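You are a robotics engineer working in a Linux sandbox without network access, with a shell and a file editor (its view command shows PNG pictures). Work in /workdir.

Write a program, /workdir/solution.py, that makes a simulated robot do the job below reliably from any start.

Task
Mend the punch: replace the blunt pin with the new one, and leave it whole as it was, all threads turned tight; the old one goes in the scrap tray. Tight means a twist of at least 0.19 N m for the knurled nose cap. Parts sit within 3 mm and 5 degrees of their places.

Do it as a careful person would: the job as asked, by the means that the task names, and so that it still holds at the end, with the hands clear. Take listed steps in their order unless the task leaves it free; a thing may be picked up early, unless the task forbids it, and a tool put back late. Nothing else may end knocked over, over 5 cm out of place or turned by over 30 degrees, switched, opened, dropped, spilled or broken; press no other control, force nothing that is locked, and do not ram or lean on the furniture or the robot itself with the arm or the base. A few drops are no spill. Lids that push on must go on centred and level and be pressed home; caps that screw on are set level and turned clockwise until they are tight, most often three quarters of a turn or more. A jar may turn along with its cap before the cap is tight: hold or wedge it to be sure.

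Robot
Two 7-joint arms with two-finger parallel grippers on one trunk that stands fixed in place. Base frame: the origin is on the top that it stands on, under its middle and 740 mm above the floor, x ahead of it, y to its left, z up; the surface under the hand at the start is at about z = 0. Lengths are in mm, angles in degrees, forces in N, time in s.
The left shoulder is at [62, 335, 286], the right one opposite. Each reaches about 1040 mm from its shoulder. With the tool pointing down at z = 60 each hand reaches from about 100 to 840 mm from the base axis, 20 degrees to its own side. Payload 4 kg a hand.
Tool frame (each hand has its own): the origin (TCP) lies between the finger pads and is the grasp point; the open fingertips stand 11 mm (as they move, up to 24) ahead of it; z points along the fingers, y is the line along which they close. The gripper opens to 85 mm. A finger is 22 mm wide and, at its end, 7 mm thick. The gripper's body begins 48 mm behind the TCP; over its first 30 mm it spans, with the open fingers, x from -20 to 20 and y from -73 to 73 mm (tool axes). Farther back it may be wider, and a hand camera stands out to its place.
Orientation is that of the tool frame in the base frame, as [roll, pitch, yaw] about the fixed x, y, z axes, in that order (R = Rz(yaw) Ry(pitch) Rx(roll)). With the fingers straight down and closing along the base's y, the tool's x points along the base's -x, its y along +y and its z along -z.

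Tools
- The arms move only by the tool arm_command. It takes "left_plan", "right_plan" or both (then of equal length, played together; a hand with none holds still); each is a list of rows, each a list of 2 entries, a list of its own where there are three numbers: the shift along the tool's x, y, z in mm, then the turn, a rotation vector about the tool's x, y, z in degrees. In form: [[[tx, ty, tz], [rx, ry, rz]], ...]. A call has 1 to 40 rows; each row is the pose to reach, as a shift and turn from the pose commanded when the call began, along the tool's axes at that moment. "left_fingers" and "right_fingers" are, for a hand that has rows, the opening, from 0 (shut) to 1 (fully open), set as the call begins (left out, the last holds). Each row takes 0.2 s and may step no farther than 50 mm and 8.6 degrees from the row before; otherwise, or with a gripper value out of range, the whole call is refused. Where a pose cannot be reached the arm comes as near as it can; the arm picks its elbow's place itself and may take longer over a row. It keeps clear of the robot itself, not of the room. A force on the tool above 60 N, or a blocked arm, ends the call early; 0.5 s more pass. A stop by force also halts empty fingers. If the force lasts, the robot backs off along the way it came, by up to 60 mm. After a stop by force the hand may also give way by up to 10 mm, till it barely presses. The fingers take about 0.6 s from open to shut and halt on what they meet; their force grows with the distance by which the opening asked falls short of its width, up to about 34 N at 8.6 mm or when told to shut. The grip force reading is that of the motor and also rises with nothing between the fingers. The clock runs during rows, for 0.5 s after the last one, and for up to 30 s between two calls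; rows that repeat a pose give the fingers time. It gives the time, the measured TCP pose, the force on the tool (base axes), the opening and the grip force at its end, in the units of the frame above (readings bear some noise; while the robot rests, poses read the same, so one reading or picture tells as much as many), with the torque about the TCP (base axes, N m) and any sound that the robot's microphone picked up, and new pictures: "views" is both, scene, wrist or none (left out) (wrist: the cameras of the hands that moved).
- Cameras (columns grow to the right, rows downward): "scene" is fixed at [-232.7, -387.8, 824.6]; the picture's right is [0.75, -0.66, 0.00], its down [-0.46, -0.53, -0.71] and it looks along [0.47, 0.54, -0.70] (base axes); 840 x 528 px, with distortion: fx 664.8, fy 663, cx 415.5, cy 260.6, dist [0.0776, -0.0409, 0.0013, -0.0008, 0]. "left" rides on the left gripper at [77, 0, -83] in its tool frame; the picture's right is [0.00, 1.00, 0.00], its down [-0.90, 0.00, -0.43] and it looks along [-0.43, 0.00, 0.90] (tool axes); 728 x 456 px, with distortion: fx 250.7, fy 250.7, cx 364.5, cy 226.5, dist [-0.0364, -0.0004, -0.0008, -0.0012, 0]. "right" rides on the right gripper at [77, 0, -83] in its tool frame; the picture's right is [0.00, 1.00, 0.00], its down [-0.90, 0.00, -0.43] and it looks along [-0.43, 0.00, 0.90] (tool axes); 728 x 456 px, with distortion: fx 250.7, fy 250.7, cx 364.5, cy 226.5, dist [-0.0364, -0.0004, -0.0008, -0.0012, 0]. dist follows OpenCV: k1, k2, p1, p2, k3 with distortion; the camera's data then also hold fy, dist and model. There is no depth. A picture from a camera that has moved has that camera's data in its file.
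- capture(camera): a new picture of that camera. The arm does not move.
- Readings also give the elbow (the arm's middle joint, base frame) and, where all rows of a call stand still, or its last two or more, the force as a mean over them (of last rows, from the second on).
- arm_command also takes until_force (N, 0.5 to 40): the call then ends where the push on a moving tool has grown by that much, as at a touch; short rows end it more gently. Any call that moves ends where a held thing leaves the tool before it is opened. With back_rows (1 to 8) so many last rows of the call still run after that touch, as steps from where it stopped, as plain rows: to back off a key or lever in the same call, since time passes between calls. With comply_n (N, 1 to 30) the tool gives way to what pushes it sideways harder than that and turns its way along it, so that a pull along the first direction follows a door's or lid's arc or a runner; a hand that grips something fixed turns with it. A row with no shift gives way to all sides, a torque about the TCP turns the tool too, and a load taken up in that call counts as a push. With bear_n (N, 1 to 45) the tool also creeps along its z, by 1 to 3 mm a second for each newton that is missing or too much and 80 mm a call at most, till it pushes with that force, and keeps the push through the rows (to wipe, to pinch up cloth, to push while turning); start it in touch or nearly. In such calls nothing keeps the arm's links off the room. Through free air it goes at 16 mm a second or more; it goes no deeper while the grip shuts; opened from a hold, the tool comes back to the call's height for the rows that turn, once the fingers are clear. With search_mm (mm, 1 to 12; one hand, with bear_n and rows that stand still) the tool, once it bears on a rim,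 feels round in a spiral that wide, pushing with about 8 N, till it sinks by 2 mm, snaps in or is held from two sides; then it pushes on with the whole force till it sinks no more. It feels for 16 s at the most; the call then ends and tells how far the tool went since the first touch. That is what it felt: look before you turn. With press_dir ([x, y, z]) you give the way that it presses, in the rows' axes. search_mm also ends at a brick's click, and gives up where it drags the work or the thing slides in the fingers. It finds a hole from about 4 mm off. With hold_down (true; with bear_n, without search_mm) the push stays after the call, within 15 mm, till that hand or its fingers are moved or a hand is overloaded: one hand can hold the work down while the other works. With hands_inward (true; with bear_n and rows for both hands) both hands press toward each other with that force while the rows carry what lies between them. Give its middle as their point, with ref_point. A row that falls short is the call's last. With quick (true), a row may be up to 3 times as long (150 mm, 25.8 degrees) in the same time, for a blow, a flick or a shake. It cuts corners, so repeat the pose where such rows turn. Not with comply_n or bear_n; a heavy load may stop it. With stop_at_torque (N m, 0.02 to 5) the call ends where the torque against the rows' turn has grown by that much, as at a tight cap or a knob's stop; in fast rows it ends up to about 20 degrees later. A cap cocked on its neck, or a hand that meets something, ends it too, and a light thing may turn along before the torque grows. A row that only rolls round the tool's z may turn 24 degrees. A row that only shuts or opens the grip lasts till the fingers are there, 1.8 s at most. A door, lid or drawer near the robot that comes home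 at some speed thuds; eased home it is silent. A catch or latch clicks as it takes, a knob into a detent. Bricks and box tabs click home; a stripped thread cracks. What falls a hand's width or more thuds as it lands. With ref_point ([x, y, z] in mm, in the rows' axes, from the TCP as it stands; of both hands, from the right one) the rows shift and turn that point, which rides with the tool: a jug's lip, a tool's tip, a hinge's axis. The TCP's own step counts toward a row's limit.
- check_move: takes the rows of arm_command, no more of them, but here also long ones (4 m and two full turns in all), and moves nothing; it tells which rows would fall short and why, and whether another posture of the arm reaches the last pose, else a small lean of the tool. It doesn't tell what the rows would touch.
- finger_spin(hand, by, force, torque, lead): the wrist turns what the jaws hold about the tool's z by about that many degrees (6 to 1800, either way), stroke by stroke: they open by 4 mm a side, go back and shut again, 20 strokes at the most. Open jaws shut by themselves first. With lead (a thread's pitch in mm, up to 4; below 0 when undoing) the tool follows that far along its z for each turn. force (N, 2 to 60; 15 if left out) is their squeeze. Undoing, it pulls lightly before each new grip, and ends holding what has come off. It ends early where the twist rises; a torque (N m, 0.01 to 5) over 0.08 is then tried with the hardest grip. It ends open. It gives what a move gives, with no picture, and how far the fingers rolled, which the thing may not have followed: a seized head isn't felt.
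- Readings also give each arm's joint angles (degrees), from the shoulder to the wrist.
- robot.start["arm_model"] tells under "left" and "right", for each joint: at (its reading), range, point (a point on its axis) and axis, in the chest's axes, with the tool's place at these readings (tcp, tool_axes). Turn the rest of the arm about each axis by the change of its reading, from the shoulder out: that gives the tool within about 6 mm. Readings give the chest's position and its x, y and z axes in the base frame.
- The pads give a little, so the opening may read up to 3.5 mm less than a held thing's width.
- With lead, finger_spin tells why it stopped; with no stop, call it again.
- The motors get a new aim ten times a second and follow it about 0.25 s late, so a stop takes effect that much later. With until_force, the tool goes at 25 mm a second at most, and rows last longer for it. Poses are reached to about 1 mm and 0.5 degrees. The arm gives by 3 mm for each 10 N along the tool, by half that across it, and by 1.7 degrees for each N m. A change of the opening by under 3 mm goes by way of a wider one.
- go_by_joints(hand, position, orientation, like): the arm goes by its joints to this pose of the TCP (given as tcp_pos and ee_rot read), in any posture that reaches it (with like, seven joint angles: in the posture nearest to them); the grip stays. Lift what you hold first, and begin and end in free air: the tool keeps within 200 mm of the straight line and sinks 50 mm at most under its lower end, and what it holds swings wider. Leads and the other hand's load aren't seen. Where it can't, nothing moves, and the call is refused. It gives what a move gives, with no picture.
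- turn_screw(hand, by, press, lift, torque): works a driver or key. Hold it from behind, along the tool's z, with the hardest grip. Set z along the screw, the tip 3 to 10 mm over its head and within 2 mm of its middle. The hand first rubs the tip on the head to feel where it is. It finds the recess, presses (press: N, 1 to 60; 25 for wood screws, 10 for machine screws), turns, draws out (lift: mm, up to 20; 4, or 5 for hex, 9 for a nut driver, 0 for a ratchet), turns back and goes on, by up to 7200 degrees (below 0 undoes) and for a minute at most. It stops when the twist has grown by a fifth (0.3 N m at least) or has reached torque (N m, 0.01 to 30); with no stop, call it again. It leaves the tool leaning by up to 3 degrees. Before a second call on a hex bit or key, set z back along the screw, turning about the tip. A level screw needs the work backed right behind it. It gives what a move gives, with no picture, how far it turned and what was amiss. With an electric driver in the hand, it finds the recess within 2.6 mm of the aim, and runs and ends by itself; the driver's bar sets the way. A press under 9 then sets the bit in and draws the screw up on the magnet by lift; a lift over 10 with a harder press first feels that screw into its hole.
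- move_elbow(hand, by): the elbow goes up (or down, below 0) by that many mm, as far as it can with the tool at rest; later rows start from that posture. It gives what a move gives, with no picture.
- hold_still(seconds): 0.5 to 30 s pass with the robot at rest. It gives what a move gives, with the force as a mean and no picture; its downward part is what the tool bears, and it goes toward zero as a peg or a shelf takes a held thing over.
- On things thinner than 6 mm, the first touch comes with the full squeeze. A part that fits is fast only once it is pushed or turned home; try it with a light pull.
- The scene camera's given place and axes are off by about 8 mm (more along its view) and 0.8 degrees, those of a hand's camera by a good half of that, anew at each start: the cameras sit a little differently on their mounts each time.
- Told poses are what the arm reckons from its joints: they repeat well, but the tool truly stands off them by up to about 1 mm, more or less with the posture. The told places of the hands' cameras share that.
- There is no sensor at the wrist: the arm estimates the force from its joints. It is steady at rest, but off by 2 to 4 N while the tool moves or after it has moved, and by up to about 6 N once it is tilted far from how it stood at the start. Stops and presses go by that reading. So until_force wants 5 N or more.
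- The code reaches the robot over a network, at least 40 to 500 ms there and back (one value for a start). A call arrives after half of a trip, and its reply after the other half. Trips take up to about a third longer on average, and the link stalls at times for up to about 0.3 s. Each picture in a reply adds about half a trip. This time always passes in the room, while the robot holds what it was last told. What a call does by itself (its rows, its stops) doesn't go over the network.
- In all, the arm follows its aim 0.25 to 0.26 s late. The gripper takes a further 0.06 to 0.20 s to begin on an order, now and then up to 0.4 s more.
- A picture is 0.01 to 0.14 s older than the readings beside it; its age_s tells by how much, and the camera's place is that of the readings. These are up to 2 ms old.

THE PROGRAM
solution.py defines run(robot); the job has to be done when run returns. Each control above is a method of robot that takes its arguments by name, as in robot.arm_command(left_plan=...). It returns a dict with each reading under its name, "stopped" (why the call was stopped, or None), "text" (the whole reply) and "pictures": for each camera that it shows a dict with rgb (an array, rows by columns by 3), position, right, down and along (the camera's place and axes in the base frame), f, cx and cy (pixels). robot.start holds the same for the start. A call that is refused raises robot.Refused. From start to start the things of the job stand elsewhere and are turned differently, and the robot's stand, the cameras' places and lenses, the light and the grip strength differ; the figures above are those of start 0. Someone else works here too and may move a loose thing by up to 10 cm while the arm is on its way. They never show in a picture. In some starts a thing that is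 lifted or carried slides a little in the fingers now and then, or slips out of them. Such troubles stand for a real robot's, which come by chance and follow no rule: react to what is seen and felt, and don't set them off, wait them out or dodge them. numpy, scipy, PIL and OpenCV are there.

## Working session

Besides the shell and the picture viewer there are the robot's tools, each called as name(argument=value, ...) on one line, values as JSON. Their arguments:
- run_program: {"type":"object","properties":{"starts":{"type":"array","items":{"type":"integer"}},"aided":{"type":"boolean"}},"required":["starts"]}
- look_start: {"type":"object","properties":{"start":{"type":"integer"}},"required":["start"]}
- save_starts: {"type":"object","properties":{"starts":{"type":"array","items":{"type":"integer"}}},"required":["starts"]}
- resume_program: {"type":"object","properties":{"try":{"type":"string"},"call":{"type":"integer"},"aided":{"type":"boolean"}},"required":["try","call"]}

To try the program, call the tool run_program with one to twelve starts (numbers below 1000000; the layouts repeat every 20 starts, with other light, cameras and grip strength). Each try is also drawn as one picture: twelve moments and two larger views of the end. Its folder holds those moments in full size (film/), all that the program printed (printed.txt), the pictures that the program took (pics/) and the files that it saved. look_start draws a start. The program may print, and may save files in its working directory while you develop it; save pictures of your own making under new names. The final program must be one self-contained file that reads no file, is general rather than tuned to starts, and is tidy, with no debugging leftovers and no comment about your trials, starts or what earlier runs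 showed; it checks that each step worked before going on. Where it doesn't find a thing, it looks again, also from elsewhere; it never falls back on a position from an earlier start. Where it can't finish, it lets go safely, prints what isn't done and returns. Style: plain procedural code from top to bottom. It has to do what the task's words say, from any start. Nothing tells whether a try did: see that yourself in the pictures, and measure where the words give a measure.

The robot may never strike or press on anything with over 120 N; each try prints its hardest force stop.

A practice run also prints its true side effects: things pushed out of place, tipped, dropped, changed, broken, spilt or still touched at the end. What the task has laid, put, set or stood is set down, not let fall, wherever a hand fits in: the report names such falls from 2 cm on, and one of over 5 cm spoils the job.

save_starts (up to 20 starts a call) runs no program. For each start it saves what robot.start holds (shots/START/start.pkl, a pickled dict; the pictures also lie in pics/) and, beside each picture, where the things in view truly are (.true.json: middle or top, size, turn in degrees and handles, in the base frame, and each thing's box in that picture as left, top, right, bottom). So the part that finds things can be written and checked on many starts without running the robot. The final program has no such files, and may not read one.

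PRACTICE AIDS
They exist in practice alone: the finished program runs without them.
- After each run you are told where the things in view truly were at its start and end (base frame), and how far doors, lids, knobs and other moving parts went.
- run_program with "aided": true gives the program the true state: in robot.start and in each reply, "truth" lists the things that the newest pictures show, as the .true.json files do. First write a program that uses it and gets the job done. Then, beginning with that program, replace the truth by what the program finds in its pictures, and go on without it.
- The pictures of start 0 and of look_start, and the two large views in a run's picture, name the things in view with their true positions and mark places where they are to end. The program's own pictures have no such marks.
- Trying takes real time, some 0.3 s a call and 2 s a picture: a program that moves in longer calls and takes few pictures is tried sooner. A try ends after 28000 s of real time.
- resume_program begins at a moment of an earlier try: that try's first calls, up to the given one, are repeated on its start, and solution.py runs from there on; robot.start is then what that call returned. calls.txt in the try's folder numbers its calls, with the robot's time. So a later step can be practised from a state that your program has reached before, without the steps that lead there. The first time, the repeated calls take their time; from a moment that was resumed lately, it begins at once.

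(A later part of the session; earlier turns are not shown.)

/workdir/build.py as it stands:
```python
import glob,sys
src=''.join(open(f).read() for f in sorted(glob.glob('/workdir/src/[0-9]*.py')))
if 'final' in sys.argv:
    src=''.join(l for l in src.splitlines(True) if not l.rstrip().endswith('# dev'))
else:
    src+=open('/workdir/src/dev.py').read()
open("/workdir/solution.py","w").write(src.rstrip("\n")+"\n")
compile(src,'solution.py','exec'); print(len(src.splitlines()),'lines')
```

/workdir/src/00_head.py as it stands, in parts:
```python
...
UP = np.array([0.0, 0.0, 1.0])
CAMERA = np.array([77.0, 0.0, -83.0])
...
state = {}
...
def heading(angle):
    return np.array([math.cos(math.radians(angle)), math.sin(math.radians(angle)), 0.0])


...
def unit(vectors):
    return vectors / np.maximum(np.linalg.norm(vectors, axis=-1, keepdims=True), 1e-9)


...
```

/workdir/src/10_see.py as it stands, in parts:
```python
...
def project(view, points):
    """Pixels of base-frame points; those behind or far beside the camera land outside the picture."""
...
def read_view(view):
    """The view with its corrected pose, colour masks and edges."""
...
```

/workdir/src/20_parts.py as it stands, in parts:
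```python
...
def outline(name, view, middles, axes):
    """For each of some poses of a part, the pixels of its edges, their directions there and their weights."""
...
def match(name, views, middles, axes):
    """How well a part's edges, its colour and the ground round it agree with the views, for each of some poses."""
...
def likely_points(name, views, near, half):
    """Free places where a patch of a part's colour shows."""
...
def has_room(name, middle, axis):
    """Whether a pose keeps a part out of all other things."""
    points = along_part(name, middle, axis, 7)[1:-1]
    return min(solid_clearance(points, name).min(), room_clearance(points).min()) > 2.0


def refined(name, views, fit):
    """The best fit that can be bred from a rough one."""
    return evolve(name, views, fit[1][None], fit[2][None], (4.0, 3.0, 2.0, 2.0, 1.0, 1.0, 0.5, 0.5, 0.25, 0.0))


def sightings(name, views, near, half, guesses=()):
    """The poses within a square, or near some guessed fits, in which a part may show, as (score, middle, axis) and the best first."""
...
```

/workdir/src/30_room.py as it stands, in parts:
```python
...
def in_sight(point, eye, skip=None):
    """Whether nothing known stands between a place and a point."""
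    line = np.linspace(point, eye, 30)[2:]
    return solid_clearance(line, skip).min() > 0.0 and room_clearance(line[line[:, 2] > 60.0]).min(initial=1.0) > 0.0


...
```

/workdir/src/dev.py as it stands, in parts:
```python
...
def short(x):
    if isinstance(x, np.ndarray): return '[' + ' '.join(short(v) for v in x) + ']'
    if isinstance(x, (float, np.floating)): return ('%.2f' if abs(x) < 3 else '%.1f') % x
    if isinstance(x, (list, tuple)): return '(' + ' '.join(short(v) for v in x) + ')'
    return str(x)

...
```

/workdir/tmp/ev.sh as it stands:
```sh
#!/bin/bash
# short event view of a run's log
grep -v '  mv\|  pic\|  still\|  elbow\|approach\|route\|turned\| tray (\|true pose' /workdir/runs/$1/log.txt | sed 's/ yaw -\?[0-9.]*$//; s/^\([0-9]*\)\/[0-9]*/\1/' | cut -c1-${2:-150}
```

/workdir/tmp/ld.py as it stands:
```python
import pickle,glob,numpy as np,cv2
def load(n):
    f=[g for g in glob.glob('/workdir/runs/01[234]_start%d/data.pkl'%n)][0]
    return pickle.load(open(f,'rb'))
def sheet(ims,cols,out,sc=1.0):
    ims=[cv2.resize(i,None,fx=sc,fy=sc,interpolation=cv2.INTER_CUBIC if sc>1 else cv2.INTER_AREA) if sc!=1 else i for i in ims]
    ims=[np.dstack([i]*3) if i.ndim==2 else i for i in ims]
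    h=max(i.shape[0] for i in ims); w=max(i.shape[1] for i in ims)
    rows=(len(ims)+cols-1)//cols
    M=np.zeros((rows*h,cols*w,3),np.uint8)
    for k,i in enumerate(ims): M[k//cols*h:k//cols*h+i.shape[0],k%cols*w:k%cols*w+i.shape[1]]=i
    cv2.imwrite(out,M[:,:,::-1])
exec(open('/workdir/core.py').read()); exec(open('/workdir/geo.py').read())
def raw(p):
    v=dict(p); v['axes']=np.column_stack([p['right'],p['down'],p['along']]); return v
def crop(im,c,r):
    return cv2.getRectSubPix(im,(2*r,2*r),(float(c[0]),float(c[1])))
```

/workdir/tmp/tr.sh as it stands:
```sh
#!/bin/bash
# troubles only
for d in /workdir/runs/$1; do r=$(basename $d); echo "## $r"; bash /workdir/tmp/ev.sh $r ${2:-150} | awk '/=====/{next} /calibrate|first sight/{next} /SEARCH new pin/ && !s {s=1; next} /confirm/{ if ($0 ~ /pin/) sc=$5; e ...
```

View /workdir/tmp/v.png

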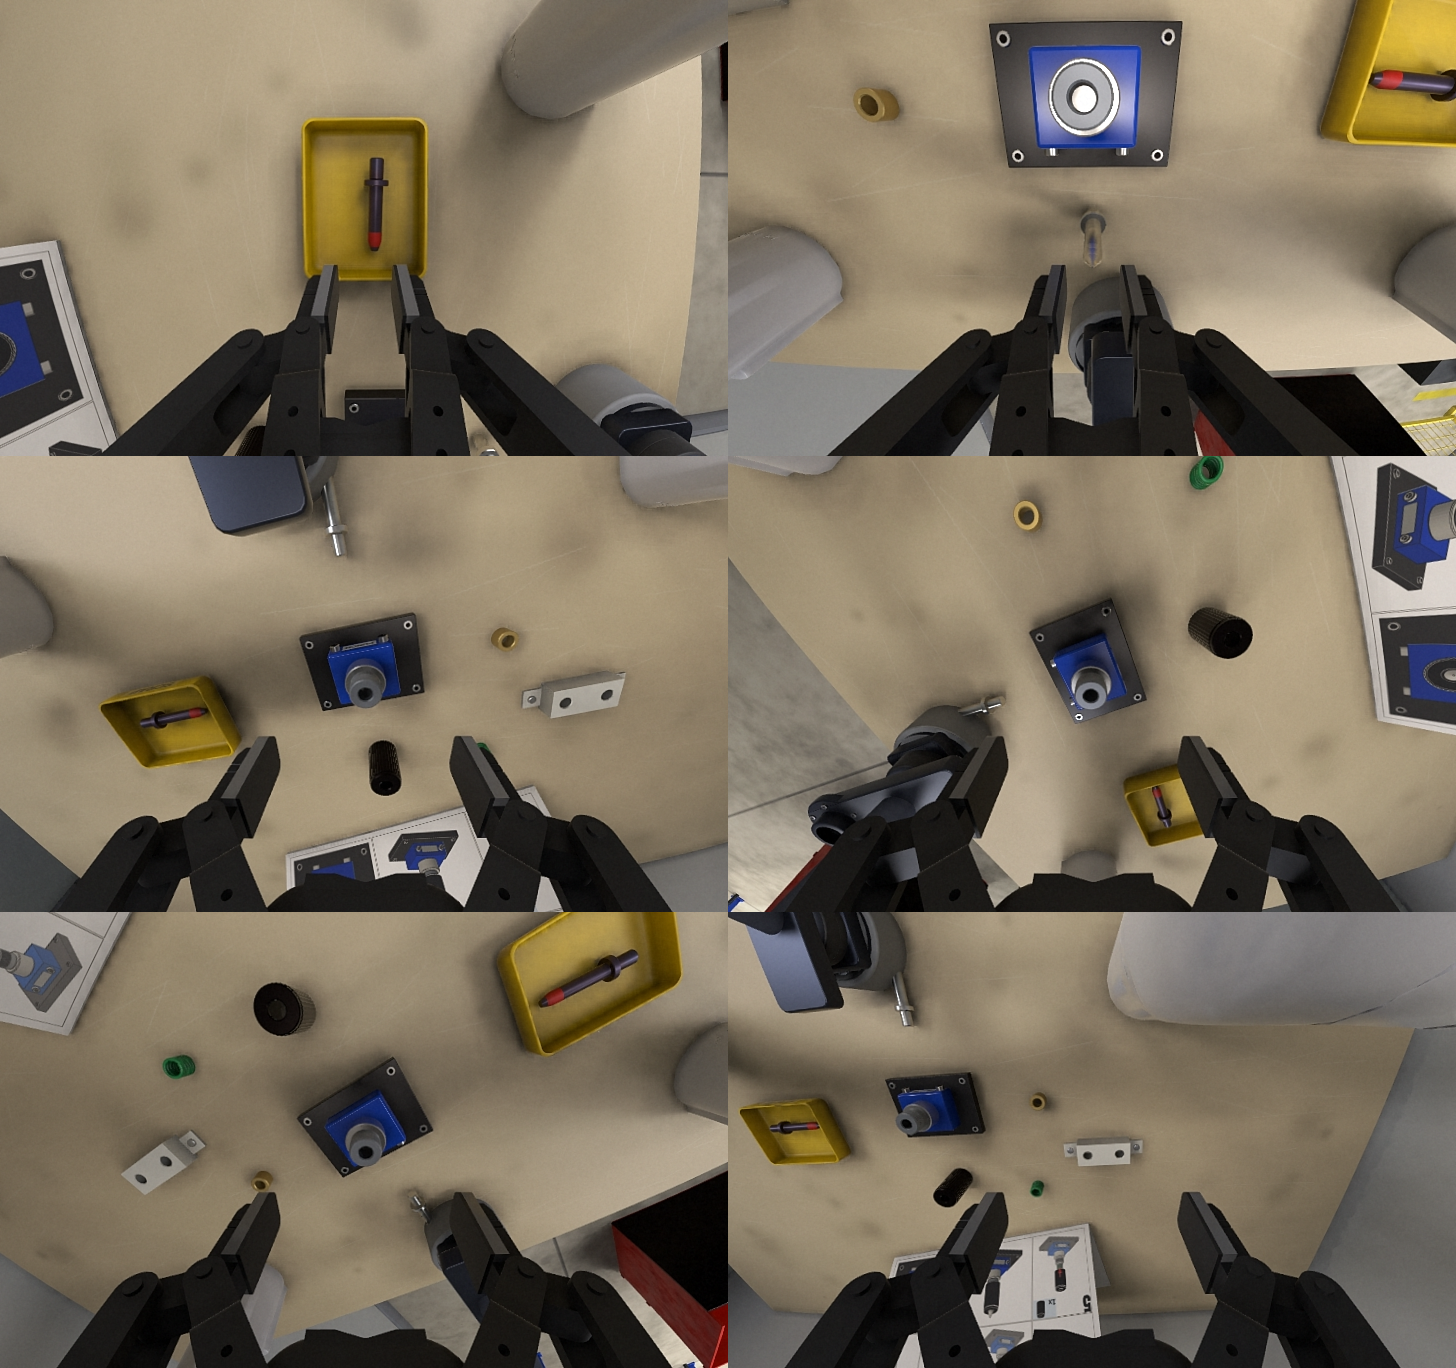

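```bash
cd /workdir && cat src/dev.py && python build.py
```

```text
# ---------------------------------------------------------------- dev only
import pickle, time
TRUE = {"cap": "knurled nose cap", "bush": "bronze guide bush", "spring": "green die spring", "old pin": "blunt pin", "new pin": "new pin", "tray": "scrap tray"}
DEV = {"truth": {}, "meta": [], "on": True, "t0": time.process_time()}

def short(x):
    if isinstance(x, np.ndarray): return '[' + ' '.join(short(v) for v in x) + ']'
    if isinstance(x, (float, np.floating)): return ('%.2f' if abs(x) < 3 else '%.1f') % x
    if isinstance(x, (list, tuple)): return '(' + ' '.join(short(v) for v in x) + ')'
    return str(x)

def note(*a):
    line = ' '.join(short(x) for x in a)
    if DEV["on"]:
        with open('log.txt', 'a') as f: print('%.0f/%.0f' % (state["reply"]["clock"], time.process_time() - DEV["t0"]), line, file=f)
    elif DEV.get("echo"): print(line)

def truth_of(name):
    t = DEV["truth"].get(TRUE[name])
    return 'TRUE %s tilt %s yaw %s' % (t["centre"], t.get("tilt"), t.get("yaw")) if t else ''

def note_move(hand, poses, options):
    r = state["reply"]; p, a = measured(hand)
    extra = [l for l in r['text'].split('\n') if not l.startswith(('left_', 'right_', 'chest', 'clock', 'left joints', 'right joints'))]
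    note('  mv', hand[0], poses[-1][0], np.round(yaw_and_lean(a)).astype(int), 'e', p - poses[-1][0], 'F', np.array(r[hand + '_contact_force']), 'Tz', r[hand + '_wrist_torque'][2], 'g', r[hand + '_finger_gap'],
         'j', np.round(r[hand + '_joint angles']).astype(int), {k: v for k, v in options.items() if k != 'press_dir'} or '', extra or '')

def note_picture(hand, reply):
    DEV["truth"] = {t["name"]: t for t in reply.get("truth", []) if "centre" in t}
    v = new_view(hand, reply["pictures"][hand], finger_gap()); v.pop("rgb")
    v.update(truth=DEV["truth"], clock=state["reply"]["clock"], st={k: pickle.loads(pickle.dumps(state.get(k))) for k in ("held", "poses", "hue", "mount", "punch", "tray", "edges")})
    DEV["meta"].append(v)
    pickle.dump(DEV["meta"], open('meta.pkl', 'wb'))
    note('  pic', len(DEV["meta"]) - 1, *( [state["held"][0], 'believed', held_pose()[0], truth_of(state["held"][0])] if state["held"] else []))

import random, json, os
DEV.update(json.load(open('/workdir/tmp/dev.json')) if os.path.exists('/workdir/tmp/dev.json') else {})
DEV.update(rng=random.Random(), carry=None, drops={}, seen={})

def dev_steps(steps):
    if DEV.get("resume"):
        run, pic, first = DEV["resume"]
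        m = pickle.load(open('/workdir/runs/%s/meta.pkl' % run, 'rb'))[pic]; R = np.load('/workdir/runs/%s/room.npz' % run)
        state.update(m['st']); state.update(room=R['room'], bare=R['bare'].copy(), hand=m['hand'], main=m['hand'])
        state["punch by"][m['hand']] = state["punch"]
        steps = steps[first:]
    if DEV.get("skip tighten"): steps = steps[:-1]
    return steps

def dev_drop(poses, options):
    """Let the held part fall at a random distance along its carry."""
    if not state["held"]:
        DEV["carry"] = None
        return
    name = state["held"][0]
    if DEV["carry"] is None:
        chance = DEV.get("drop", 0) if DEV["drops"].get(name, 0) < DEV.get("drops each", 2) else 0
        DEV["carry"] = DEV["rng"].uniform(25, 330) if DEV["rng"].random() < chance else 1e9
    if 'bear_n' in options: return
    hand = state["hand"]; at_ = state["aim"][hand][0]
    for i, (p, _) in enumerate(poses):
        DEV["carry"] -= np.linalg.norm(p - at_); at_ = p
        if DEV["carry"] < 0:
            DEV["drops"][name] = DEV["drops"].get(name, 0) + 1
            if i > 1:
                state["reply"] = state["robot"].arm_command(**{hand + "_plan": as_rows(poses[:i - 1])}, **options)
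                state["aim"][hand] = measured(hand) if state["reply"]["stopped"] else poses[i - 2]
                if state["reply"]["stopped"]: DEV["carry"] = 1e9; return
            rest = poses[max(i - 1, 0):][:4]
            state["reply"] = state["robot"].arm_command(**{hand + "_plan": as_rows(rest), hand + "_fingers": (state["width"] + 5) / 85})
            state["aim"][hand] = measured(hand)
            note('INJECTED drop', name, held_pose()[0])
            raise Dropped()

def dev_offset(name):
    r = DEV.get("offset", 0)
    o = r * heading(aim()[1]) * DEV["rng"].choice((-1, 1)) * DEV["rng"].uniform(0.6, 1.0)
    if r: note('OFFSET', name, o)
    return o


def dev_search(name, views, spot):
    """Record a search."""
    idx = [v["idx"] for v in views]
    t = next((DEV["meta"][i]["truth"][TRUE[name]] for i in idx[::-1] if TRUE[name] in DEV["meta"][i]["truth"]), None)
    note('SEARCH', name, spot, idx, t and (t["centre"], t["tilt"], t["yaw"]))
    DEV.setdefault("searches", []).append(dict(name=name, spot=spot, idx=idx, truth=t, poses=dict(state["poses"]), punch=state["punch"], tray=state["tray"], held=state["held"], mid=True))
    pickle.dump(DEV["searches"], open('searches.pkl', 'wb'))
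    np.savez_compressed('room.npz', room=state["room"], bare=state["bare"]) if len(DEV["searches"]) <= 2 else None
    return False




def dev_perch(position):
    """Let the part fall just over the stack, a little off its axis."""
    name = state["held"][0]
    if DEV["rng"].random() < DEV.get("perch", 0) and not DEV["seen"].get(name):
        DEV["seen"][name] = 1
        o = heading(DEV["rng"].uniform(0, 360)) * DEV["rng"].uniform(2, {"new pin": 5, "cap": 12}.get(name, 7))
        glide(at(position + o, aim()[0][2] - slack() - 10))
        state["reply"] = state["robot"].arm_command(**{state["hand"] + "_plan": as_rows([state["aim"][state["hand"]]] * 3), state["hand"] + "_fingers": (state["width"] + 14) / 85})
        note('INJECTED perch', name, o)
        raise Dropped()


1693 lines
```

run_program(starts=[114,113], aided=true)

```text
start 114: the program ran to its end; ended at 564 s after 291 calls; force stops 0; side effects: none; picture: runs/042_start114/film.png
truly, at the start (base frame, mm): new pin middle [115.0, 26.0, 40.0], turned -36.0 degrees; knurled nose cap middle [203.0, 30.0, 94.0], turned -90.0 degrees; blunt pin middle [203.0, 30.0, 97.0], turned -90.0 degrees; scrap tray top [228.0, -210.0, 4.0], turned -90.0 degrees; marking punch leaflet middle [576.0, 49.0, 133.0], turned -79.0 degrees; scrap tray middle [228.0, -210.0, 14.0], turned -90.0 degrees
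truly, at the end (base frame, mm): new pin middle [203.0, 30.0, 97.0], turned -36.0 degrees; knurled nose cap middle [203.0, 30.0, 94.0], turned -100.0 degrees; blunt pin middle [239.0, -203.0, 13.0], turned 17.0 degrees; scrap tray top [228.0, -210.0, 4.0], turned -90.0 degrees; scrap tray middle [228.0, -210.0, 14.0], turned -90.0 degrees; marking punch leaflet middle [576.0, 49.0, 133.0], turned -79.0 degrees
The punch is mended and the old pin is in the scrap tray.

start 113: the program ran to its end; ended at 703 s after 407 calls; force stops 0; side effects: none; picture: runs/042_start113/film.png
truly, at the start (base frame, mm): new pin middle [215.0, 133.0, 40.0], turned 166.0 degrees; knurled nose cap middle [203.0, 30.0, 94.0], turned -90.0 degrees; blunt pin middle [203.0, 30.0, 97.0], turned -90.0 degrees; scrap tray top [228.0, -210.0, 4.0], turned -90.0 degrees; marking punch leaflet middle [506.0, -81.0, 133.0], turned -84.0 degrees; scrap tray middle [228.0, -210.0, 14.0], turned -90.0 degrees
truly, at the end (base frame, mm): new pin middle [203.0, 30.0, 97.0], turned 166.0 degrees; green die spring middle [202.0, 30.0, 91.0], turned -162.0 degrees; bronze guide bush middle [203.0, 30.0, 110.0], turned -152.0 degrees; knurled nose cap middle [203.0, 30.0, 94.0], turned -90.0 degrees; blunt pin middle [229.0, -207.0, 13.0], turned -176.0 degrees; scrap tray top [228.0, -210.0, 4.0], turned -90.0 degrees; scrap tray middle [228.0, -210.0, 14.0], turned -90.0 degrees; marking punch leaflet middle [506.0, -81.0, 133.0], turned -84.0 degrees
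The punch is mended and the old pin is in the scrap tray.
```

```bash
cd /workdir && awk '/scrap the old pin/{p=1} /fit the spring/{p=0} p' runs/042_start114/log.txt | cut -c1-230; echo; bash tmp/tr.sh '042_start113'; awk '$2>280 && $2<312' runs/042_start114/calls.txt | tr '\n' ';'
```

```text
253/16 ===== scrap the old pin
253/16 approach right [207.3 26.4 125.1] -45.0 -40.0
256/16   mv r [238.5 -4.7 177.6] [-45 -40] e [0.05 -1.29 -0.90] F [1.20 1.90 -2.90] Tz -0.01 g 37.6 j [26 25 -5 118 -45 57 -44]  
258/16   mv r [238.5 -5.4 177.1] [-45 -40] e [-0.08 -0.74 -0.35] F [0.60 0.90 -2.20] Tz -0.06 g 27.5 j [26 25 -5 118 -44 57 -44] {'right_fingers': 0.32941176470588235} 
258/16   mv r [238.4 -4.7 177.6] [-45 -40] e [0.07 0.29 -0.47] F [0.40 0.90 -1.20] Tz -0.08 g 27.5 j [26 26 -5 118 -45 57 -44]  
263/16   mv r [207.3 26.4 125.1] [-45 -40] e [-0.20 -0.34 -0.20] F [0.80 0.50 0.50] Tz 0.11 g 27.5 j [30 32 -9 122 -53 46 -39] {'until_force': 7.0} 
264/16   mv r [207.3 26.4 125.1] [-45 -40] e [-0.00 -0.54 -0.20] F [0.90 0.00 0.00] Tz 0.03 g 12.1 j [30 32 -9 122 -53 46 -39] {'right_fingers': 0.0} 
268/16   mv r [207.3 26.4 183.3] [-45 -40] e [-0.20 -0.64 -0.00] F [-0.20 0.10 -3.5] Tz -0.35 g 12.1 j [31 24 -8 119 -47 54 -48] {'until_force': 25} 
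268/16 approach right [228.0 -186.8 45.5] -90.0 22.1
270/16   mv r [207.3 26.4 183.3] [-45 -25] e [-0.50 -0.54 0.10] F [-0.10 0.60 -2.60] Tz -0.22 g 12.1 j [48 18 1 116 -34 49 -69]  
272/16   mv r [228.0 -186.8 160.0] [-90 22] e [-0.10 -0.79 -0.32] F [0.50 1.00 -0.10] Tz -0.08 g 12.1 j [81 16 30 127 7 57 -146]  
273/16   mv r [228.0 -186.8 133.5] [-90 22] e [0.40 0.11 -0.64] F [0.30 -0.30 1.30] Tz 0.02 g 12.1 j [80 20 29 129 6 51 -145]  
273/16   pic 23 old pin believed [228.5 -208.9 115.2] TRUE [229.0, -209.0, 114.0] tilt 62 yaw -155.0
273/17 tray (0.96 [228.0 -212.0 0.00] 90.0)
278/17   mv r [228.0 -186.8 57.5] [-90 22] e [0.00 -0.09 0.16] F [0.70 0.70 0.90] Tz -0.01 g 12.1 j [76 33 25 133 0 35 -142] {'until_force': 7.0} 
281/17   mv r [228.0 -186.8 37.5] [-90 22] e [0.40 0.51 8.1] F [0.30 -0.60 1.70] Tz 0.06 g 12.1 j [75 35 24 133 0 32 -142] {'until_force': 6} (stopped in row 9 (right hand): the force on the tool changed by as much as was asked; t
284/17   mv r [228.4 -186.3 45.6] [-90 22] e [0.00 0.20 0.00] F [0.30 0.20 1.80] Tz 0.07 g 27.5 j [75 35 24 133 0 32 -142] {'right_fingers': 0.32941176470588235} 
285/17   mv r [228.2 -156.9 118.0] [-90 22] e [-0.26 -0.39 0.42] F [0.90 0.30 -0.50] Tz -0.10 g 27.5 j [81 25 28 125 2 50 -145]  
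285/17   pic 24
285/17 in tray 0.38 ([241.0 -174.3 12.7] [-0.10 -0.99 -0.10]) TRUE [239.0, -203.0, 13.0] tilt 95 yaw 17.0
288/17   mv r [228.2 -156.9 118.0] [-90 22] e [-0.16 -0.49 0.02] F [-0.40 -0.70 0.10] Tz 0.10 g 85.1 j [80 25 28 125 2 50 -145] {'right_fingers': 1.0} 
288/17 route ([213.3 -195.4 178.0] 137.2 0.00) short: row 12, 13, 14, 15, 16, 17 (row 12: the arm would meet the robot's body; short by
288/17 route ([218.9 -191.2 178.0] 117.2 0.00) short: row 10, 11, 12, 13, 14 (row 10: the arm would meet the robot's body; short by 0.0
288/17 route ([209.6 -201.2 178.0] 157.2 0.00) short: row 11, 12, 13, 14, 15, 16, 17 (row 11: the arm would meet the robot's body; shor
288/17 route ([213.3 -195.4 215.0] 137.2 0.00) short: row 12, 13 (row 12: joint 6, 7 at its end (1 is at the shoulder); short by 2.0 mm
288/17 route ([218.9 -191.2 215.0] 117.2 0.00) short: row 10, 11, 12, 13, 14 (row 10: the arm would meet the robot's body; short by 1.0
288/17 route ([209.6 -201.2 215.0] 157.2 0.00) short: row 11, 12, 13 (row 11: the arm would meet the robot's body; short by 1.0 mm and 
288/17 route ([213.3 -195.4 270.0] 137.2 0.00) short: row 12, 13 (row 12: the arm would meet the robot's body; short by 1.0 mm and 24.0
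288/17 route ([218.9 -191.2 270.0] 117.2 0.00) short: row 10, 11, 12, 13, 14 (row 10: the arm would meet the robot's body; short by 2.0
288/17 route ([209.6 -201.2 270.0] 157.2 0.00) short: row 11, 12 (row 11: the arm would meet the robot's body; short by 1.0 mm and 27.0
288/17 route ([213.3 -195.4 340.0] 137.2 0.00) short: row 12, 13, 14 (row 12: joint 6, 7 at its end (1 is at the shoulder); short by 2.
292/17   mv r [228.2 -156.9 220.0] [-90 22] e [-0.46 -1.19 0.30] F [0.70 0.00 -0.80] Tz -0.22 g 85.1 j [84 12 29 117 7 71 -148]  
294/17   mv r [228.2 -156.9 350.0] [-90 0] e [0.34 -1.29 0.70] F [1.10 -0.40 -1.10] Tz -0.14 g 85.1 j [83 -13 30 108 6 83 -145]  
301/17   posture right [480.0 -259.4 350.0] [11 16 2 80 0 84 -9] (172.0 -314.9 691.0) None
301/17 approach right [213.3 -195.4 178.0] 137.2 0.00
304/17   mv r [346.7 -227.4 264.0] [69 0] e [-0.96 -0.19 0.40] F [1.50 0.00 0.70] Tz 0.02 g 85.1 j [10 3 -10 112 0 65 49]  
307/17   mv r [213.3 -195.4 178.0] [138 0] e [-0.93 -0.59 0.00] F [1.30 -1.00 0.70] Tz 0.01 g 85.1 j [20 -3 -20 137 -2 46 99]  
307/17   pic 25
307/17 approach right [243.9 -196.9 178.0] 37.2 0.00
310/17   mv r [228.4 -196.3 178.0] [87 0] e [-0.20 -0.09 0.20] F [-0.80 0.30 0.30] Tz -0.12 g 85.1 j [17 -1 -20 135 0 46 50]  
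312/17   mv r [243.9 -196.9 178.0] [37 0] e [0.77 -0.09 0.50] F [-0.20 -0.20 0.10] Tz -0.12 g 85.1 j [16 1 -19 133 0 46 2]  
312/17   pic 26
312/17 approach right [237.1 -226.8 178.0] -62.8 0.00
315/17   mv r [240.7 -211.9 178.1] [-13 0] e [0.17 -0.03 -0.03] F [-0.10 1.10 -0.30] Tz -0.13 g 85.1 j [14 -1 -18 135 -1 46 -44]  
317/17   mv r [237.1 -226.8 178.0] [-63 0] e [0.16 -0.11 -0.10] F [1.50 1.70 -1.00] Tz 0.01 g 85.1 j [11 -3 -17 136 -2 46 -90]  
317/17   pic 27
317/18 SEARCH old pin [228.0 -209.0 0.00] (25 26 27) ((239.0 -203.0 13.0) 95 17.0)
317/18 tray (0.86 [228.0 -209.0 0.00] 90.0)
317/19 sighting old pin (0.98 [240.4 -202.9 12.7] [-0.02 1.00 -0.10]) TRUE [239.0, -203.0, 13.0] tilt 95 yaw 17.0
317/19 ===== fit the new pin
317/20 approach right [116.1 26.2 56.0] 0.00 0.00
322/20   mv r [116.1 26.2 115.5] [0 0] e [-1.45 0.03 1.36] F [0.60 -0.30 0.60] Tz -0.06 g 85.1 j [53 28 -37 118 25 42 -106]  
324/20   mv r [115.3 26.2 116.2] [0 0] e [-0.83 0.21 0.68] F [0.20 -0.10 0.10] Tz -0.13 g 28.4 j [54 28 -37 118 25 42 -107] {'right_fingers': 0.32941176470588235} 
324/20   pic 28
324/20 confirm new pin 1.19 [116.7 26.5 40.0] [0.00 0.00 1.00] shift [0.60 0.30 0.00] TRUE [115.0, 26.0, 40.0] tilt 0 yaw -36.0
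324/20   still new pin 1.16 TRUE [115.0, 26.0, 40.0] tilt 0 yaw -36.0
324/20   still bush 1.35 TRUE [196.0, 166.0, 8.0] tilt 0 yaw -90.0
325/20   mv r [116.7 26.5 116.2] [0 0] e [-0.25 -0.07 0.38] F [0.00 0.50 -0.40] Tz -0.12 g 28.4 j [53 28 -37 118 25 42 -106]  
329/20   mv r [116.7 26.5 56.0] [0 0] e [-0.25 0.43 0.24] F [-0.30 -0.20 1.60] Tz -0.03 g 28.4 j [60 35 -29 121 32 32 -112] {'until_force': 7.0} 
331/20   mv r [116.7 26.5 56.0] [0 0] e [-0.15 0.33 0.44] F [0.00 0.10 1.10] Tz -0.05 g 11.7 j [60 35 -29 121 32 32 -112] {'right_fingers': 0.0} 
332/20   mv r [116.7 26.5 64.0] [0 0] e [-0.45 0.03 0.34] F [0.80 -0.40 -3.1] Tz 0.00 g 11.7 j [59 34 -30 121 31 33 -112]  
334/20   mv r [116.7 26.5 148.2] [0 0] e [-0.35 -0.07 0.59] F [-0.10 0.10 -2.20] Tz -0.10 g 11.7 j [51 25 -40 115 22 48 -103]  
334/20 approach right [203.4 30.1 119.2] 0.00 -0.10
335/20   mv r [116.7 26.5 178.2] [0 0] e [-0.65 -0.57 -0.11] F [0.20 0.50 -2.70] Tz -0.17 g 11.7 j [49 22 -42 112 18 52 -100]  
336/20   mv r [203.4 30.1 178.2] [0 0] e [0.37 -0.26 -0.41] F [-0.60 0.50 -1.00] Tz 0.11 g 11.7 j [38 25 -41 108 20 55 -88]  
337/20   mv r [203.4 30.1 172.2] [0 0] e [0.17 0.54 0.60] F [-0.50 0.10 -1.60] Tz 0.12 g 11.7 j [38 26 -41 108 20 54 -89]  
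337/20   pic 29 new pin believed [203.9 30.6 156.6] TRUE [203.0, 30.0, 157.0] tilt 0 yaw -36.0
339/20   mv r [203.4 30.1 172.5] [0 0] e [0.07 0.24 0.20] F [-0.20 0.40 -1.20] Tz 0.11 g 11.7 j [38 26 -41 108 20 54 -89]  
344/20   mv r [203.4 30.1 107.2] [0 0] e [0.27 0.34 6.1] F [0.50 -0.90 1.50] Tz -0.02 g 11.7 j [42 31 -36 113 26 44 -93] {'until_force': 7} (stopped in row 22 (right hand): the force on the tool changed by as much as was asked; th
345/20 fit new pin [0.27 0.34 0.10]
347/20   mv r [203.7 30.4 113.3] [0 0] e [-0.80 0.60 0.10] F [1.00 0.20 1.00] Tz 0.02 g 27.5 j [43 31 -36 113 26 44 -93] {'right_fingers': 0.32941176470588235} 
348/20   mv r [203.8 30.4 158.3] [0 0] e [-0.28 -0.30 0.00] F [-0.30 1.20 -1.20] Tz -0.15 g 27.5 j [40 27 -39 110 21 51 -89]  
348/20   pic 30
348/20 on punch new pin 0.79 -2.00 TRUE [203.0, 30.0, 97.0] tilt 0 yaw -36.0

## 042_start113
13   posture left [480.1 260.3 349.9] [7 16 -3 80 1 84 -10] (173.0 321.1 691.1) None
22   posture right [480.0 -259.4 350.1] [8 16 -1 80 0 84 -10] (173.0 -319.1 691.0) None
48 edges 750.0 710.0 650.0
53   posture left [520.0 299.4 639.8] [2 -14 -4 85 7 49 -9] (-42.0 338.9 694.0) None
283 in tray 0.53 ([228.2 -211.7 12.4] [-0.00 0.99 0.15]) TRUE [229.0, -207.0, 13.0] tilt 95
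345   posture right [479.8 -260.1 349.8] [11 16 2 80 -1 84 -9] (173.0 -314.0 691.1) None
367 SEARCH spring [202.6 253.3 0.00] (28 29 30) ((193.0 341.0 11.0) 0 -178.0)
367 sighting spring (1.20 [192.5 339.6 11.0] [0.00 0.00 1.00]) TRUE [193.0, 341.0, 11.0] tilt 0
379   posture right [480.3 -260.3 350.0] [9 16 0 80 0 84 -10] (171.8 -317.1 691.0) None
382   posture right [519.8 -299.7 639.6] [2 -14 -4 85 6 49 -8] (-43.0 -340.1 693.9) None
385   posture left [479.9 259.5 350.6] [9 16 -1 80 0 84 -9] (173.0 318.2 691.0) None
413   posture left [480.3 260.8 350.7] [9 16 -1 80 0 84 -9] (173.1 318.0 690.9) None
426   closer spring (1.16 [193.0 341.8 11.0] [0.00 0.00 1.00]) TRUE [193.0, 341.0, 11.0] tilt 0
433   posture left [479.8 260.8 350.0] [10 16 1 80 0 84 -9] (172.0 316.1 690.9) None
436   posture left [519.8 300.9 640.0] [2 -14 -4 85 6 49 -8] (-43.0 339.9 694.0) None
438   posture right [479.9 -260.3 349.6] [8 15 -1 80 0 84 -10] (171.1 -318.7 690.9) None
490 DROPPED bush [326.3 103.4 100.3]
502 SEARCH bush [326.3 103.4 0.00] (45 46 47) ((359.0 82.0 8.0) 180 -153.0)
502 sighting bush (1.28 [358.8 80.4 8.0] [0.00 0.00 1.00]) TRUE [359.0, 82.0, 8.0] tilt 180
662 tight -0.22 0.25 -0.05
683 tight -0.07 0.58 -0.08
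698 tight -0.10 0.50 -0.04
138 280.8 s arm_command;139 282.2 s hold_still;140 283.8 s arm_command;141 285.3 s arm_command;142 285.5 s capture;143 287.8 s arm_command;144 288.3 s check_move;145 288.6 s check_move;146 288.8 s check_move;147 289.0 s check_move;148 289.2 s check_move;149 289.5 s check_move;150 289.7 s check_move;151 289.9 s check_move;152 290.2 s check_move;153 290.4 s check_move;154 291.7 s arm_command;155 293.5 s arm_command;156 301.2 s go_by_joints;157 301.5 s check_move;158 304.4 s arm_command;159 307.1 s arm_command;160 307.3 s capture;161 307.7 s check_move;162 309.8 s arm_command;163 311.9 s arm_command;
```

```bash
cd /workdir && cat > solution.py <<'E'
def run(robot):
    print("\n".join(l for l in robot.start["text"].split("\n") if not l.startswith(("left", "chest"))))
    print(robot.start["stopped"])
    r = robot.capture(camera="right")
    print([t for t in r.get("truth", []) if t["name"] == "new pin"])
E
```

```text
(no output)
```

resume_program(try="041_start114", call=156, aided=true)

```text
start 114: the program ran to its end; ended at 304 s after 1 calls; force stops 0; side effects: mp pin is still touched; picture: runs/043_start114/film.png
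truly, at the start (base frame, mm): new pin middle [115.0, 26.0, 40.0], turned -36.0 degrees; knurled nose cap middle [203.0, 30.0, 94.0], turned -90.0 degrees; blunt pin middle [203.0, 30.0, 97.0], turned -90.0 degrees; scrap tray top [228.0, -210.0, 4.0], turned -90.0 degrees; marking punch leaflet middle [576.0, 49.0, 133.0], turned -79.0 degrees; scrap tray middle [228.0, -210.0, 14.0], turned -90.0 degrees
truly, at the end (base frame, mm): new pin middle [115.0, 26.0, 162.0], turned -36.0 degrees; green die spring middle [354.0, 156.0, 11.0], turned -90.0 degrees; bronze guide bush middle [204.0, 180.0, 8.0], turned -90.0 degrees; knurled nose cap middle [331.0, 28.0, 29.0], turned -98.0 degrees; blunt pin middle [219.0, -206.0, 13.0], turned -1.0 degrees; scrap tray top [228.0, -210.0, 4.0], turned -90.0 degrees; scrap tray middle [228.0, -210.0, 14.0], turned -90.0 degrees
clock: 303.9
right_tcp_pos: [116.4, 25.7, 178.5]
right_ee_rot: [-179.4, 0.0, -0.4]
right_contact_force: [0.3, 0.1, -2.2]
right_wrist_torque: [-0.18, 0.25, 0.09]
right_finger_gap: 11.7
right_grip_force: 39.4
right_joint angles: [68.9, 16.9, -14.8, 113.6, 5.6, 49.6, -87.1]
right_elbow: [108.9, -219.0, 689.0]
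right joints allow a turn about the tool's z of: [100.0, -330.0]
None
[{'name': 'new pin', 'centre': [115.0, 26.0, 162.0], 'size': [21.0, 21.0, 80.0], 'yaw': -36.0, 'tilt': 0, 'foot_top_z': [122.0, 202.0]}]
```

resume_program(try="041_start114", call=157, aided=true)

```text
start 114: the program ran to its end; ended at 306 s after 1 calls; force stops 0; side effects: mp pin is still touched; picture: runs/044_start114/film.png
truly, at the start (base frame, mm): new pin middle [115.0, 26.0, 40.0], turned -36.0 degrees; knurled nose cap middle [203.0, 30.0, 94.0], turned -90.0 degrees; blunt pin middle [203.0, 30.0, 97.0], turned -90.0 degrees; scrap tray top [228.0, -210.0, 4.0], turned -90.0 degrees; marking punch leaflet middle [576.0, 49.0, 133.0], turned -79.0 degrees; scrap tray middle [228.0, -210.0, 14.0], turned -90.0 degrees
truly, at the end (base frame, mm): new pin middle [203.0, 29.0, 162.0], turned -36.0 degrees; green die spring middle [354.0, 156.0, 11.0], turned -90.0 degrees; bronze guide bush middle [204.0, 180.0, 8.0], turned -90.0 degrees; knurled nose cap middle [331.0, 28.0, 29.0], turned -98.0 degrees; blunt pin middle [219.0, -206.0, 13.0], turned -1.0 degrees; scrap tray top [228.0, -210.0, 4.0], turned -90.0 degrees; scrap tray middle [228.0, -210.0, 14.0], turned -90.0 degrees; marking punch leaflet middle [576.0, 49.0, 133.0], turned -79.0 degrees
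clock: 305.2
right_tcp_pos: [204.3, 29.0, 177.2]
right_ee_rot: [-179.5, 0.1, -0.4]
right_contact_force: [-0.6, 0.3, -0.5]
right_wrist_torque: [-0.2, 0.21, 0.05]
right_finger_gap: 11.7
right_grip_force: 39.4
right_joint angles: [58.3, 20.0, -12.3, 108.9, 5.1, 51.2, -73.4]
right_elbow: [139.9, -212.0, 682.0]
right joints allow a turn about the tool's z of: [150.0, -320.0]
None
[{'name': 'new pin', 'centre': [203.0, 29.0, 161.0], 'size': [21.0, 21.0, 80.0], 'yaw': -36.0, 'tilt': 0, 'foot_top_z': [121.0, 201.0]}]
```

resume_program(try="041_start114", call=158, aided=true)

```text
start 114: the program ran to its end; ended at 307 s after 1 calls; force stops 0; side effects: none; picture: runs/045_start114/film.png
truly, at the start (base frame, mm): new pin middle [115.0, 26.0, 40.0], turned -36.0 degrees; knurled nose cap middle [203.0, 30.0, 94.0], turned -90.0 degrees; blunt pin middle [203.0, 30.0, 97.0], turned -90.0 degrees; scrap tray top [228.0, -210.0, 4.0], turned -90.0 degrees; marking punch leaflet middle [576.0, 49.0, 133.0], turned -79.0 degrees; scrap tray middle [228.0, -210.0, 14.0], turned -90.0 degrees
truly, at the end (base frame, mm): new pin middle [203.0, 30.0, 97.0], turned -30.0 degrees; green die spring middle [354.0, 156.0, 11.0], turned -90.0 degrees; bronze guide bush middle [204.0, 180.0, 8.0], turned -90.0 degrees; knurled nose cap middle [331.0, 28.0, 29.0], turned -98.0 degrees; blunt pin middle [219.0, -206.0, 13.0], turned -1.0 degrees; scrap tray top [228.0, -210.0, 4.0], turned -90.0 degrees; scrap tray middle [228.0, -210.0, 14.0], turned -90.0 degrees; marking punch leaflet middle [576.0, 49.0, 133.0], turned -79.0 degrees
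clock: 307.1
right_tcp_pos: [204.7, 29.0, 178.1]
right_ee_rot: [-179.5, 0.0, -0.4]
right_contact_force: [-0.2, 0.3, -0.4]
right_mean force: [-0.33, 0.25, -0.32]
right_wrist_torque: [-0.16, 0.17, 0.05]
right_finger_gap: 85.1
right_grip_force: 0.1
right_joint angles: [58.3, 19.9, -12.3, 109.0, 5.1, 51.2, -73.4]
right_elbow: [139.2, -212.0, 681.8]
right joints allow a turn about the tool's z of: [150.0, -320.0]
None
[{'name': 'new pin', 'centre': [203.0, 30.0, 97.0], 'size': [21.0, 21.0, 80.0], 'yaw': -30.0, 'tilt': 0, 'foot_top_z': [57.0, 137.0]}]
```

resume_program(try="041_start114", call=161, aided=false)

```text
start 114: the program ran to its end; ended at 314 s after 1 calls; force stops 0; side effects: none; picture: runs/046_start114/film.png
truly, at the start (base frame, mm): new pin middle [115.0, 26.0, 40.0], turned -36.0 degrees; knurled nose cap middle [203.0, 30.0, 94.0], turned -90.0 degrees; blunt pin middle [203.0, 30.0, 97.0], turned -90.0 degrees; scrap tray top [228.0, -210.0, 4.0], turned -90.0 degrees; marking punch leaflet middle [576.0, 49.0, 133.0], turned -79.0 degrees; scrap tray middle [228.0, -210.0, 14.0], turned -90.0 degrees
truly, at the end (base frame, mm): new pin middle [203.0, 30.0, 97.0], turned -30.0 degrees; green die spring middle [354.0, 156.0, 11.0], turned -90.0 degrees; bronze guide bush middle [204.0, 180.0, 8.0], turned -90.0 degrees; knurled nose cap middle [331.0, 28.0, 29.0], turned -98.0 degrees; blunt pin middle [219.0, -206.0, 13.0], turned -1.0 degrees; scrap tray top [228.0, -210.0, 4.0], turned -90.0 degrees; scrap tray middle [228.0, -210.0, 14.0], turned -90.0 degrees; marking punch leaflet middle [576.0, 49.0, 133.0], turned -79.0 degrees
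clock: 313.7
right_tcp_pos: [184.7, 33.1, 177.9]
right_ee_rot: [179.6, -0.2, 168.5]
right_contact_force: [0.0, 0.2, 0.1]
right_wrist_torque: [-0.11, 0.14, -0.03]
right_finger_gap: 85.1
right_grip_force: 0.1
right_joint angles: [31.3, 29.9, -56.3, 108.4, 29.4, 57.2, 68.1]
right_elbow: [239.9, -231.0, 653.0]
right joints allow a turn about the tool's z of: [320.0, -150.0]
None
[]
```

resume_program(try="041_start113", call=412, aided=false)

```text
start 113: the program ran to its end; ended at 716 s after 1 calls; force stops 0; side effects: none; picture: runs/047_start113/film.png
truly, at the start (base frame, mm): new pin middle [215.0, 133.0, 40.0], turned 166.0 degrees; knurled nose cap middle [203.0, 30.0, 94.0], turned -90.0 degrees; blunt pin middle [203.0, 30.0, 97.0], turned -90.0 degrees; scrap tray top [228.0, -210.0, 4.0], turned -90.0 degrees; marking punch leaflet middle [506.0, -81.0, 133.0], turned -84.0 degrees; scrap tray middle [228.0, -210.0, 14.0], turned -90.0 degrees
truly, at the end (base frame, mm): new pin middle [203.0, 30.0, 97.0], turned 166.0 degrees; knurled nose cap middle [203.0, 30.0, 94.0], turned -105.0 degrees; blunt pin middle [223.0, -208.0, 13.0], turned -170.0 degrees; scrap tray top [228.0, -210.0, 4.0], turned -90.0 degrees; scrap tray middle [228.0, -210.0, 14.0], turned -90.0 degrees; marking punch leaflet middle [506.0, -81.0, 133.0], turned -84.0 degrees
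clock: 715.4
right_tcp_pos: [202.3, 29.4, 153.8]
right_ee_rot: [179.7, -0.1, 148.9]
right_contact_force: [-1.1, 1.8, -1.4]
right_wrist_torque: [-0.16, -0.15, -0.23]
right_finger_gap: 52.3
right_grip_force: 0.0
right_joint angles: [21.5, 47.7, -78.6, 109.8, 51.4, 68.3, 29.6]
right_elbow: [350.0, -227.1, 574.0]
right joints allow a turn about the tool's z of: [300.0, -170.0]
None
[]
```

```bash
cd /workdir && python build.py >/dev/null && cat tmp/rl.py | head -40; cat runs/041_start114/pics/194_right.json
```

```text
import pickle,glob,sys,numpy as np,cv2
sys.path.insert(0,'/workdir/tmp')
from ld import sheet,crop
exec(open('/workdir/solution.py').read())
DEV['on']=False
def loadrun(r):
    d=glob.glob('/workdir/runs/'+r)[0]
    M=pickle.load(open(d+'/meta.pkl','rb'))
    fs=[f for f in sorted(glob.glob(d+'/pics/*.png'),key=lambda f:int(f.split('/')[-1].split('_')[0])) if not f.split('/')[-1].startswith('000')]
    for m,f in zip(M,fs[-len(M):]):
        m['file']=f; m['st']['hue']=M[-1]['st']['hue']; m['st']['mount']=M[-1]['st']['mount']
    return M
def getview(m):
    state.update(m['st']); v=dict(m); v.setdefault("load",[]); v['rgb']=cv2.imread(m['file'])[:,:,::-1].copy(); return read_view(v)
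def draw(v,name,foot,axis,sc=1,im=None,col=(0,255,0)):
    if im is None: im=cv2.resize(v['rgb'],None,fx=sc,fy=sc,interpolation=cv2.INTER_CUBIC)
    for p in project(v,outline(name,foot,axis,v['position'])[0]):
        cv2.circle(im,(int(round((p[0]+.5)*sc-.5)),int(round((p[1]+.5)*sc-.5))),0 if sc<3 else 1,col,-1)
    return im
def tpose(m,name):
    t=m['truth'].get(TRUE[name]); return t
{"position": [110.0, 47.4, 260.8], "right": [0.1998, 0.9799, 0.0067], "down": [0.8838, -0.1833, 0.4303], "along": [0.4229, -0.08, -0.9027], "f": 250.7, "cx": 364.5, "cy": 226.5, "fy": 250.7, "dist": [-0.0364, -0.0004, -0.0008, -0.0012, 0], "model": "radial", "age_s": 0.04}
```

```bash
cd /workdir && cat > tmp/u114.py <<'E'
exec(open('/workdir/tmp/rl.py').read())
import json
M=pickle.load(open('/workdir/runs/042_start114/meta.pkl','rb'))
state.update(M[28]['st']); R=np.load('/workdir/runs/042_start114/room.npz'); state.update(room=R['room'],bare=R['bare'])
state['poses']={'cap':(np.array([331,28,29.]),UP),'bush':(np.array([204,180,8.]),UP),'spring':(np.array([354,156,11.]),UP),'old pin':(np.array([219,-208,13.]),heading(90))}
CAM=np.array([[0,-.90,-.43],[1,0,0],[0,-.43,.90]])
def rawview(run,n,hand='right',gap=85.):
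    d=json.load(open('/workdir/runs/%s/pics/%s_%s.json'%(run,n,hand)))
    v={k:d[k] for k in ("f","fy","cx","cy","dist")}; told=np.column_stack([d['right'],d['down'],d['along']])
    axes=told@np.linalg.inv(CAM); u,_,vt=np.linalg.svd(axes); axes=u@vt
    v.update(rgb=cv2.imread('/workdir/runs/%s/pics/%s_%s.png'%(run,n,hand))[:,:,::-1].copy(),hand=hand,told=(np.array(d['position']),told),tool=(np.array(d['position'])-axes@CAMERA,axes),gap=gap,load=[])
    return read_view(v)
def show(name,views,fit,out='/workdir/tmp/v.png',sc=4,h=60):
    ims=[]
    for v in views:
        c=project(v,fit[1]); im=cv2.resize(v['rgb'],None,fx=sc,fy=sc,interpolation=cv2.INTER_CUBIC)
        px,_,w=outline(name,v,fit[1][None],fit[2][None])
        for p,ww in zip(px[0],w[0]):
            if ww: cv2.circle(im,(int((p[0]+.5)*sc),int((p[1]+.5)*sc)),1,(0,255,0) if ww>0 else (255,0,0),-1)
        im=np.pad(im,((h*sc,h*sc),(h*sc,h*sc),(0,0)))
        x,y=np.clip(np.round(c).astype(int),0,[727,455])
        ims.append(im[y*sc:(y+2*h)*sc,x*sc:(x+2*h)*sc])
    cv2.imwrite(out,np.hstack(ims)[:,:,::-1])
if __name__=='__main__':
    V=[rawview('041_start114',n) for n in (194,198,202)]
    near=np.array([203,30,0.])
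    print('likely',likely_points('new pin',V,near,300)[:8].round())
    print('sight',[short(f) for f in sightings('new pin',V,near,300)[:3]])
    fit=refined('new pin',V,(0,np.array([54,31,8.7]),unit(np.array([-.98,-.17,-.1]))))
    print(short(fit),[short(match('new pin',[v],fit[1],fit[2])) for v in V],has_room('new pin',*fit[1:]),[in_sight(fit[1],v['position']) for v in V])
    show('new pin',V,fit)
E
python tmp/u114.py
```

```text
likely [[ 284.  210.    0.]
 [ 167.   84.    0.]
 [ 293.  312.    0.]
 [ 218. -219.    0.]
 [ 221. -201.    0.]
 [  65.   27.    0.]
 [ 167.  -21.    0.]
 [ 242.  -21.    0.]]
sight ['(0.48 [286.7 -161.9 44.9] [0.07 -0.01 1.00])', '(0.47 [242.1 -132.8 8.7] [-0.98 -0.15 -0.10])', '(0.44 [223.4 -135.4 8.7] [-0.99 -0.07 -0.10])']
(0.45 [56.4 31.1 8.7] [-1.00 0.02 -0.10]) ['[0.56]', '[0.47]', '[0.32]'] False [np.True_, np.True_, np.True_]
```

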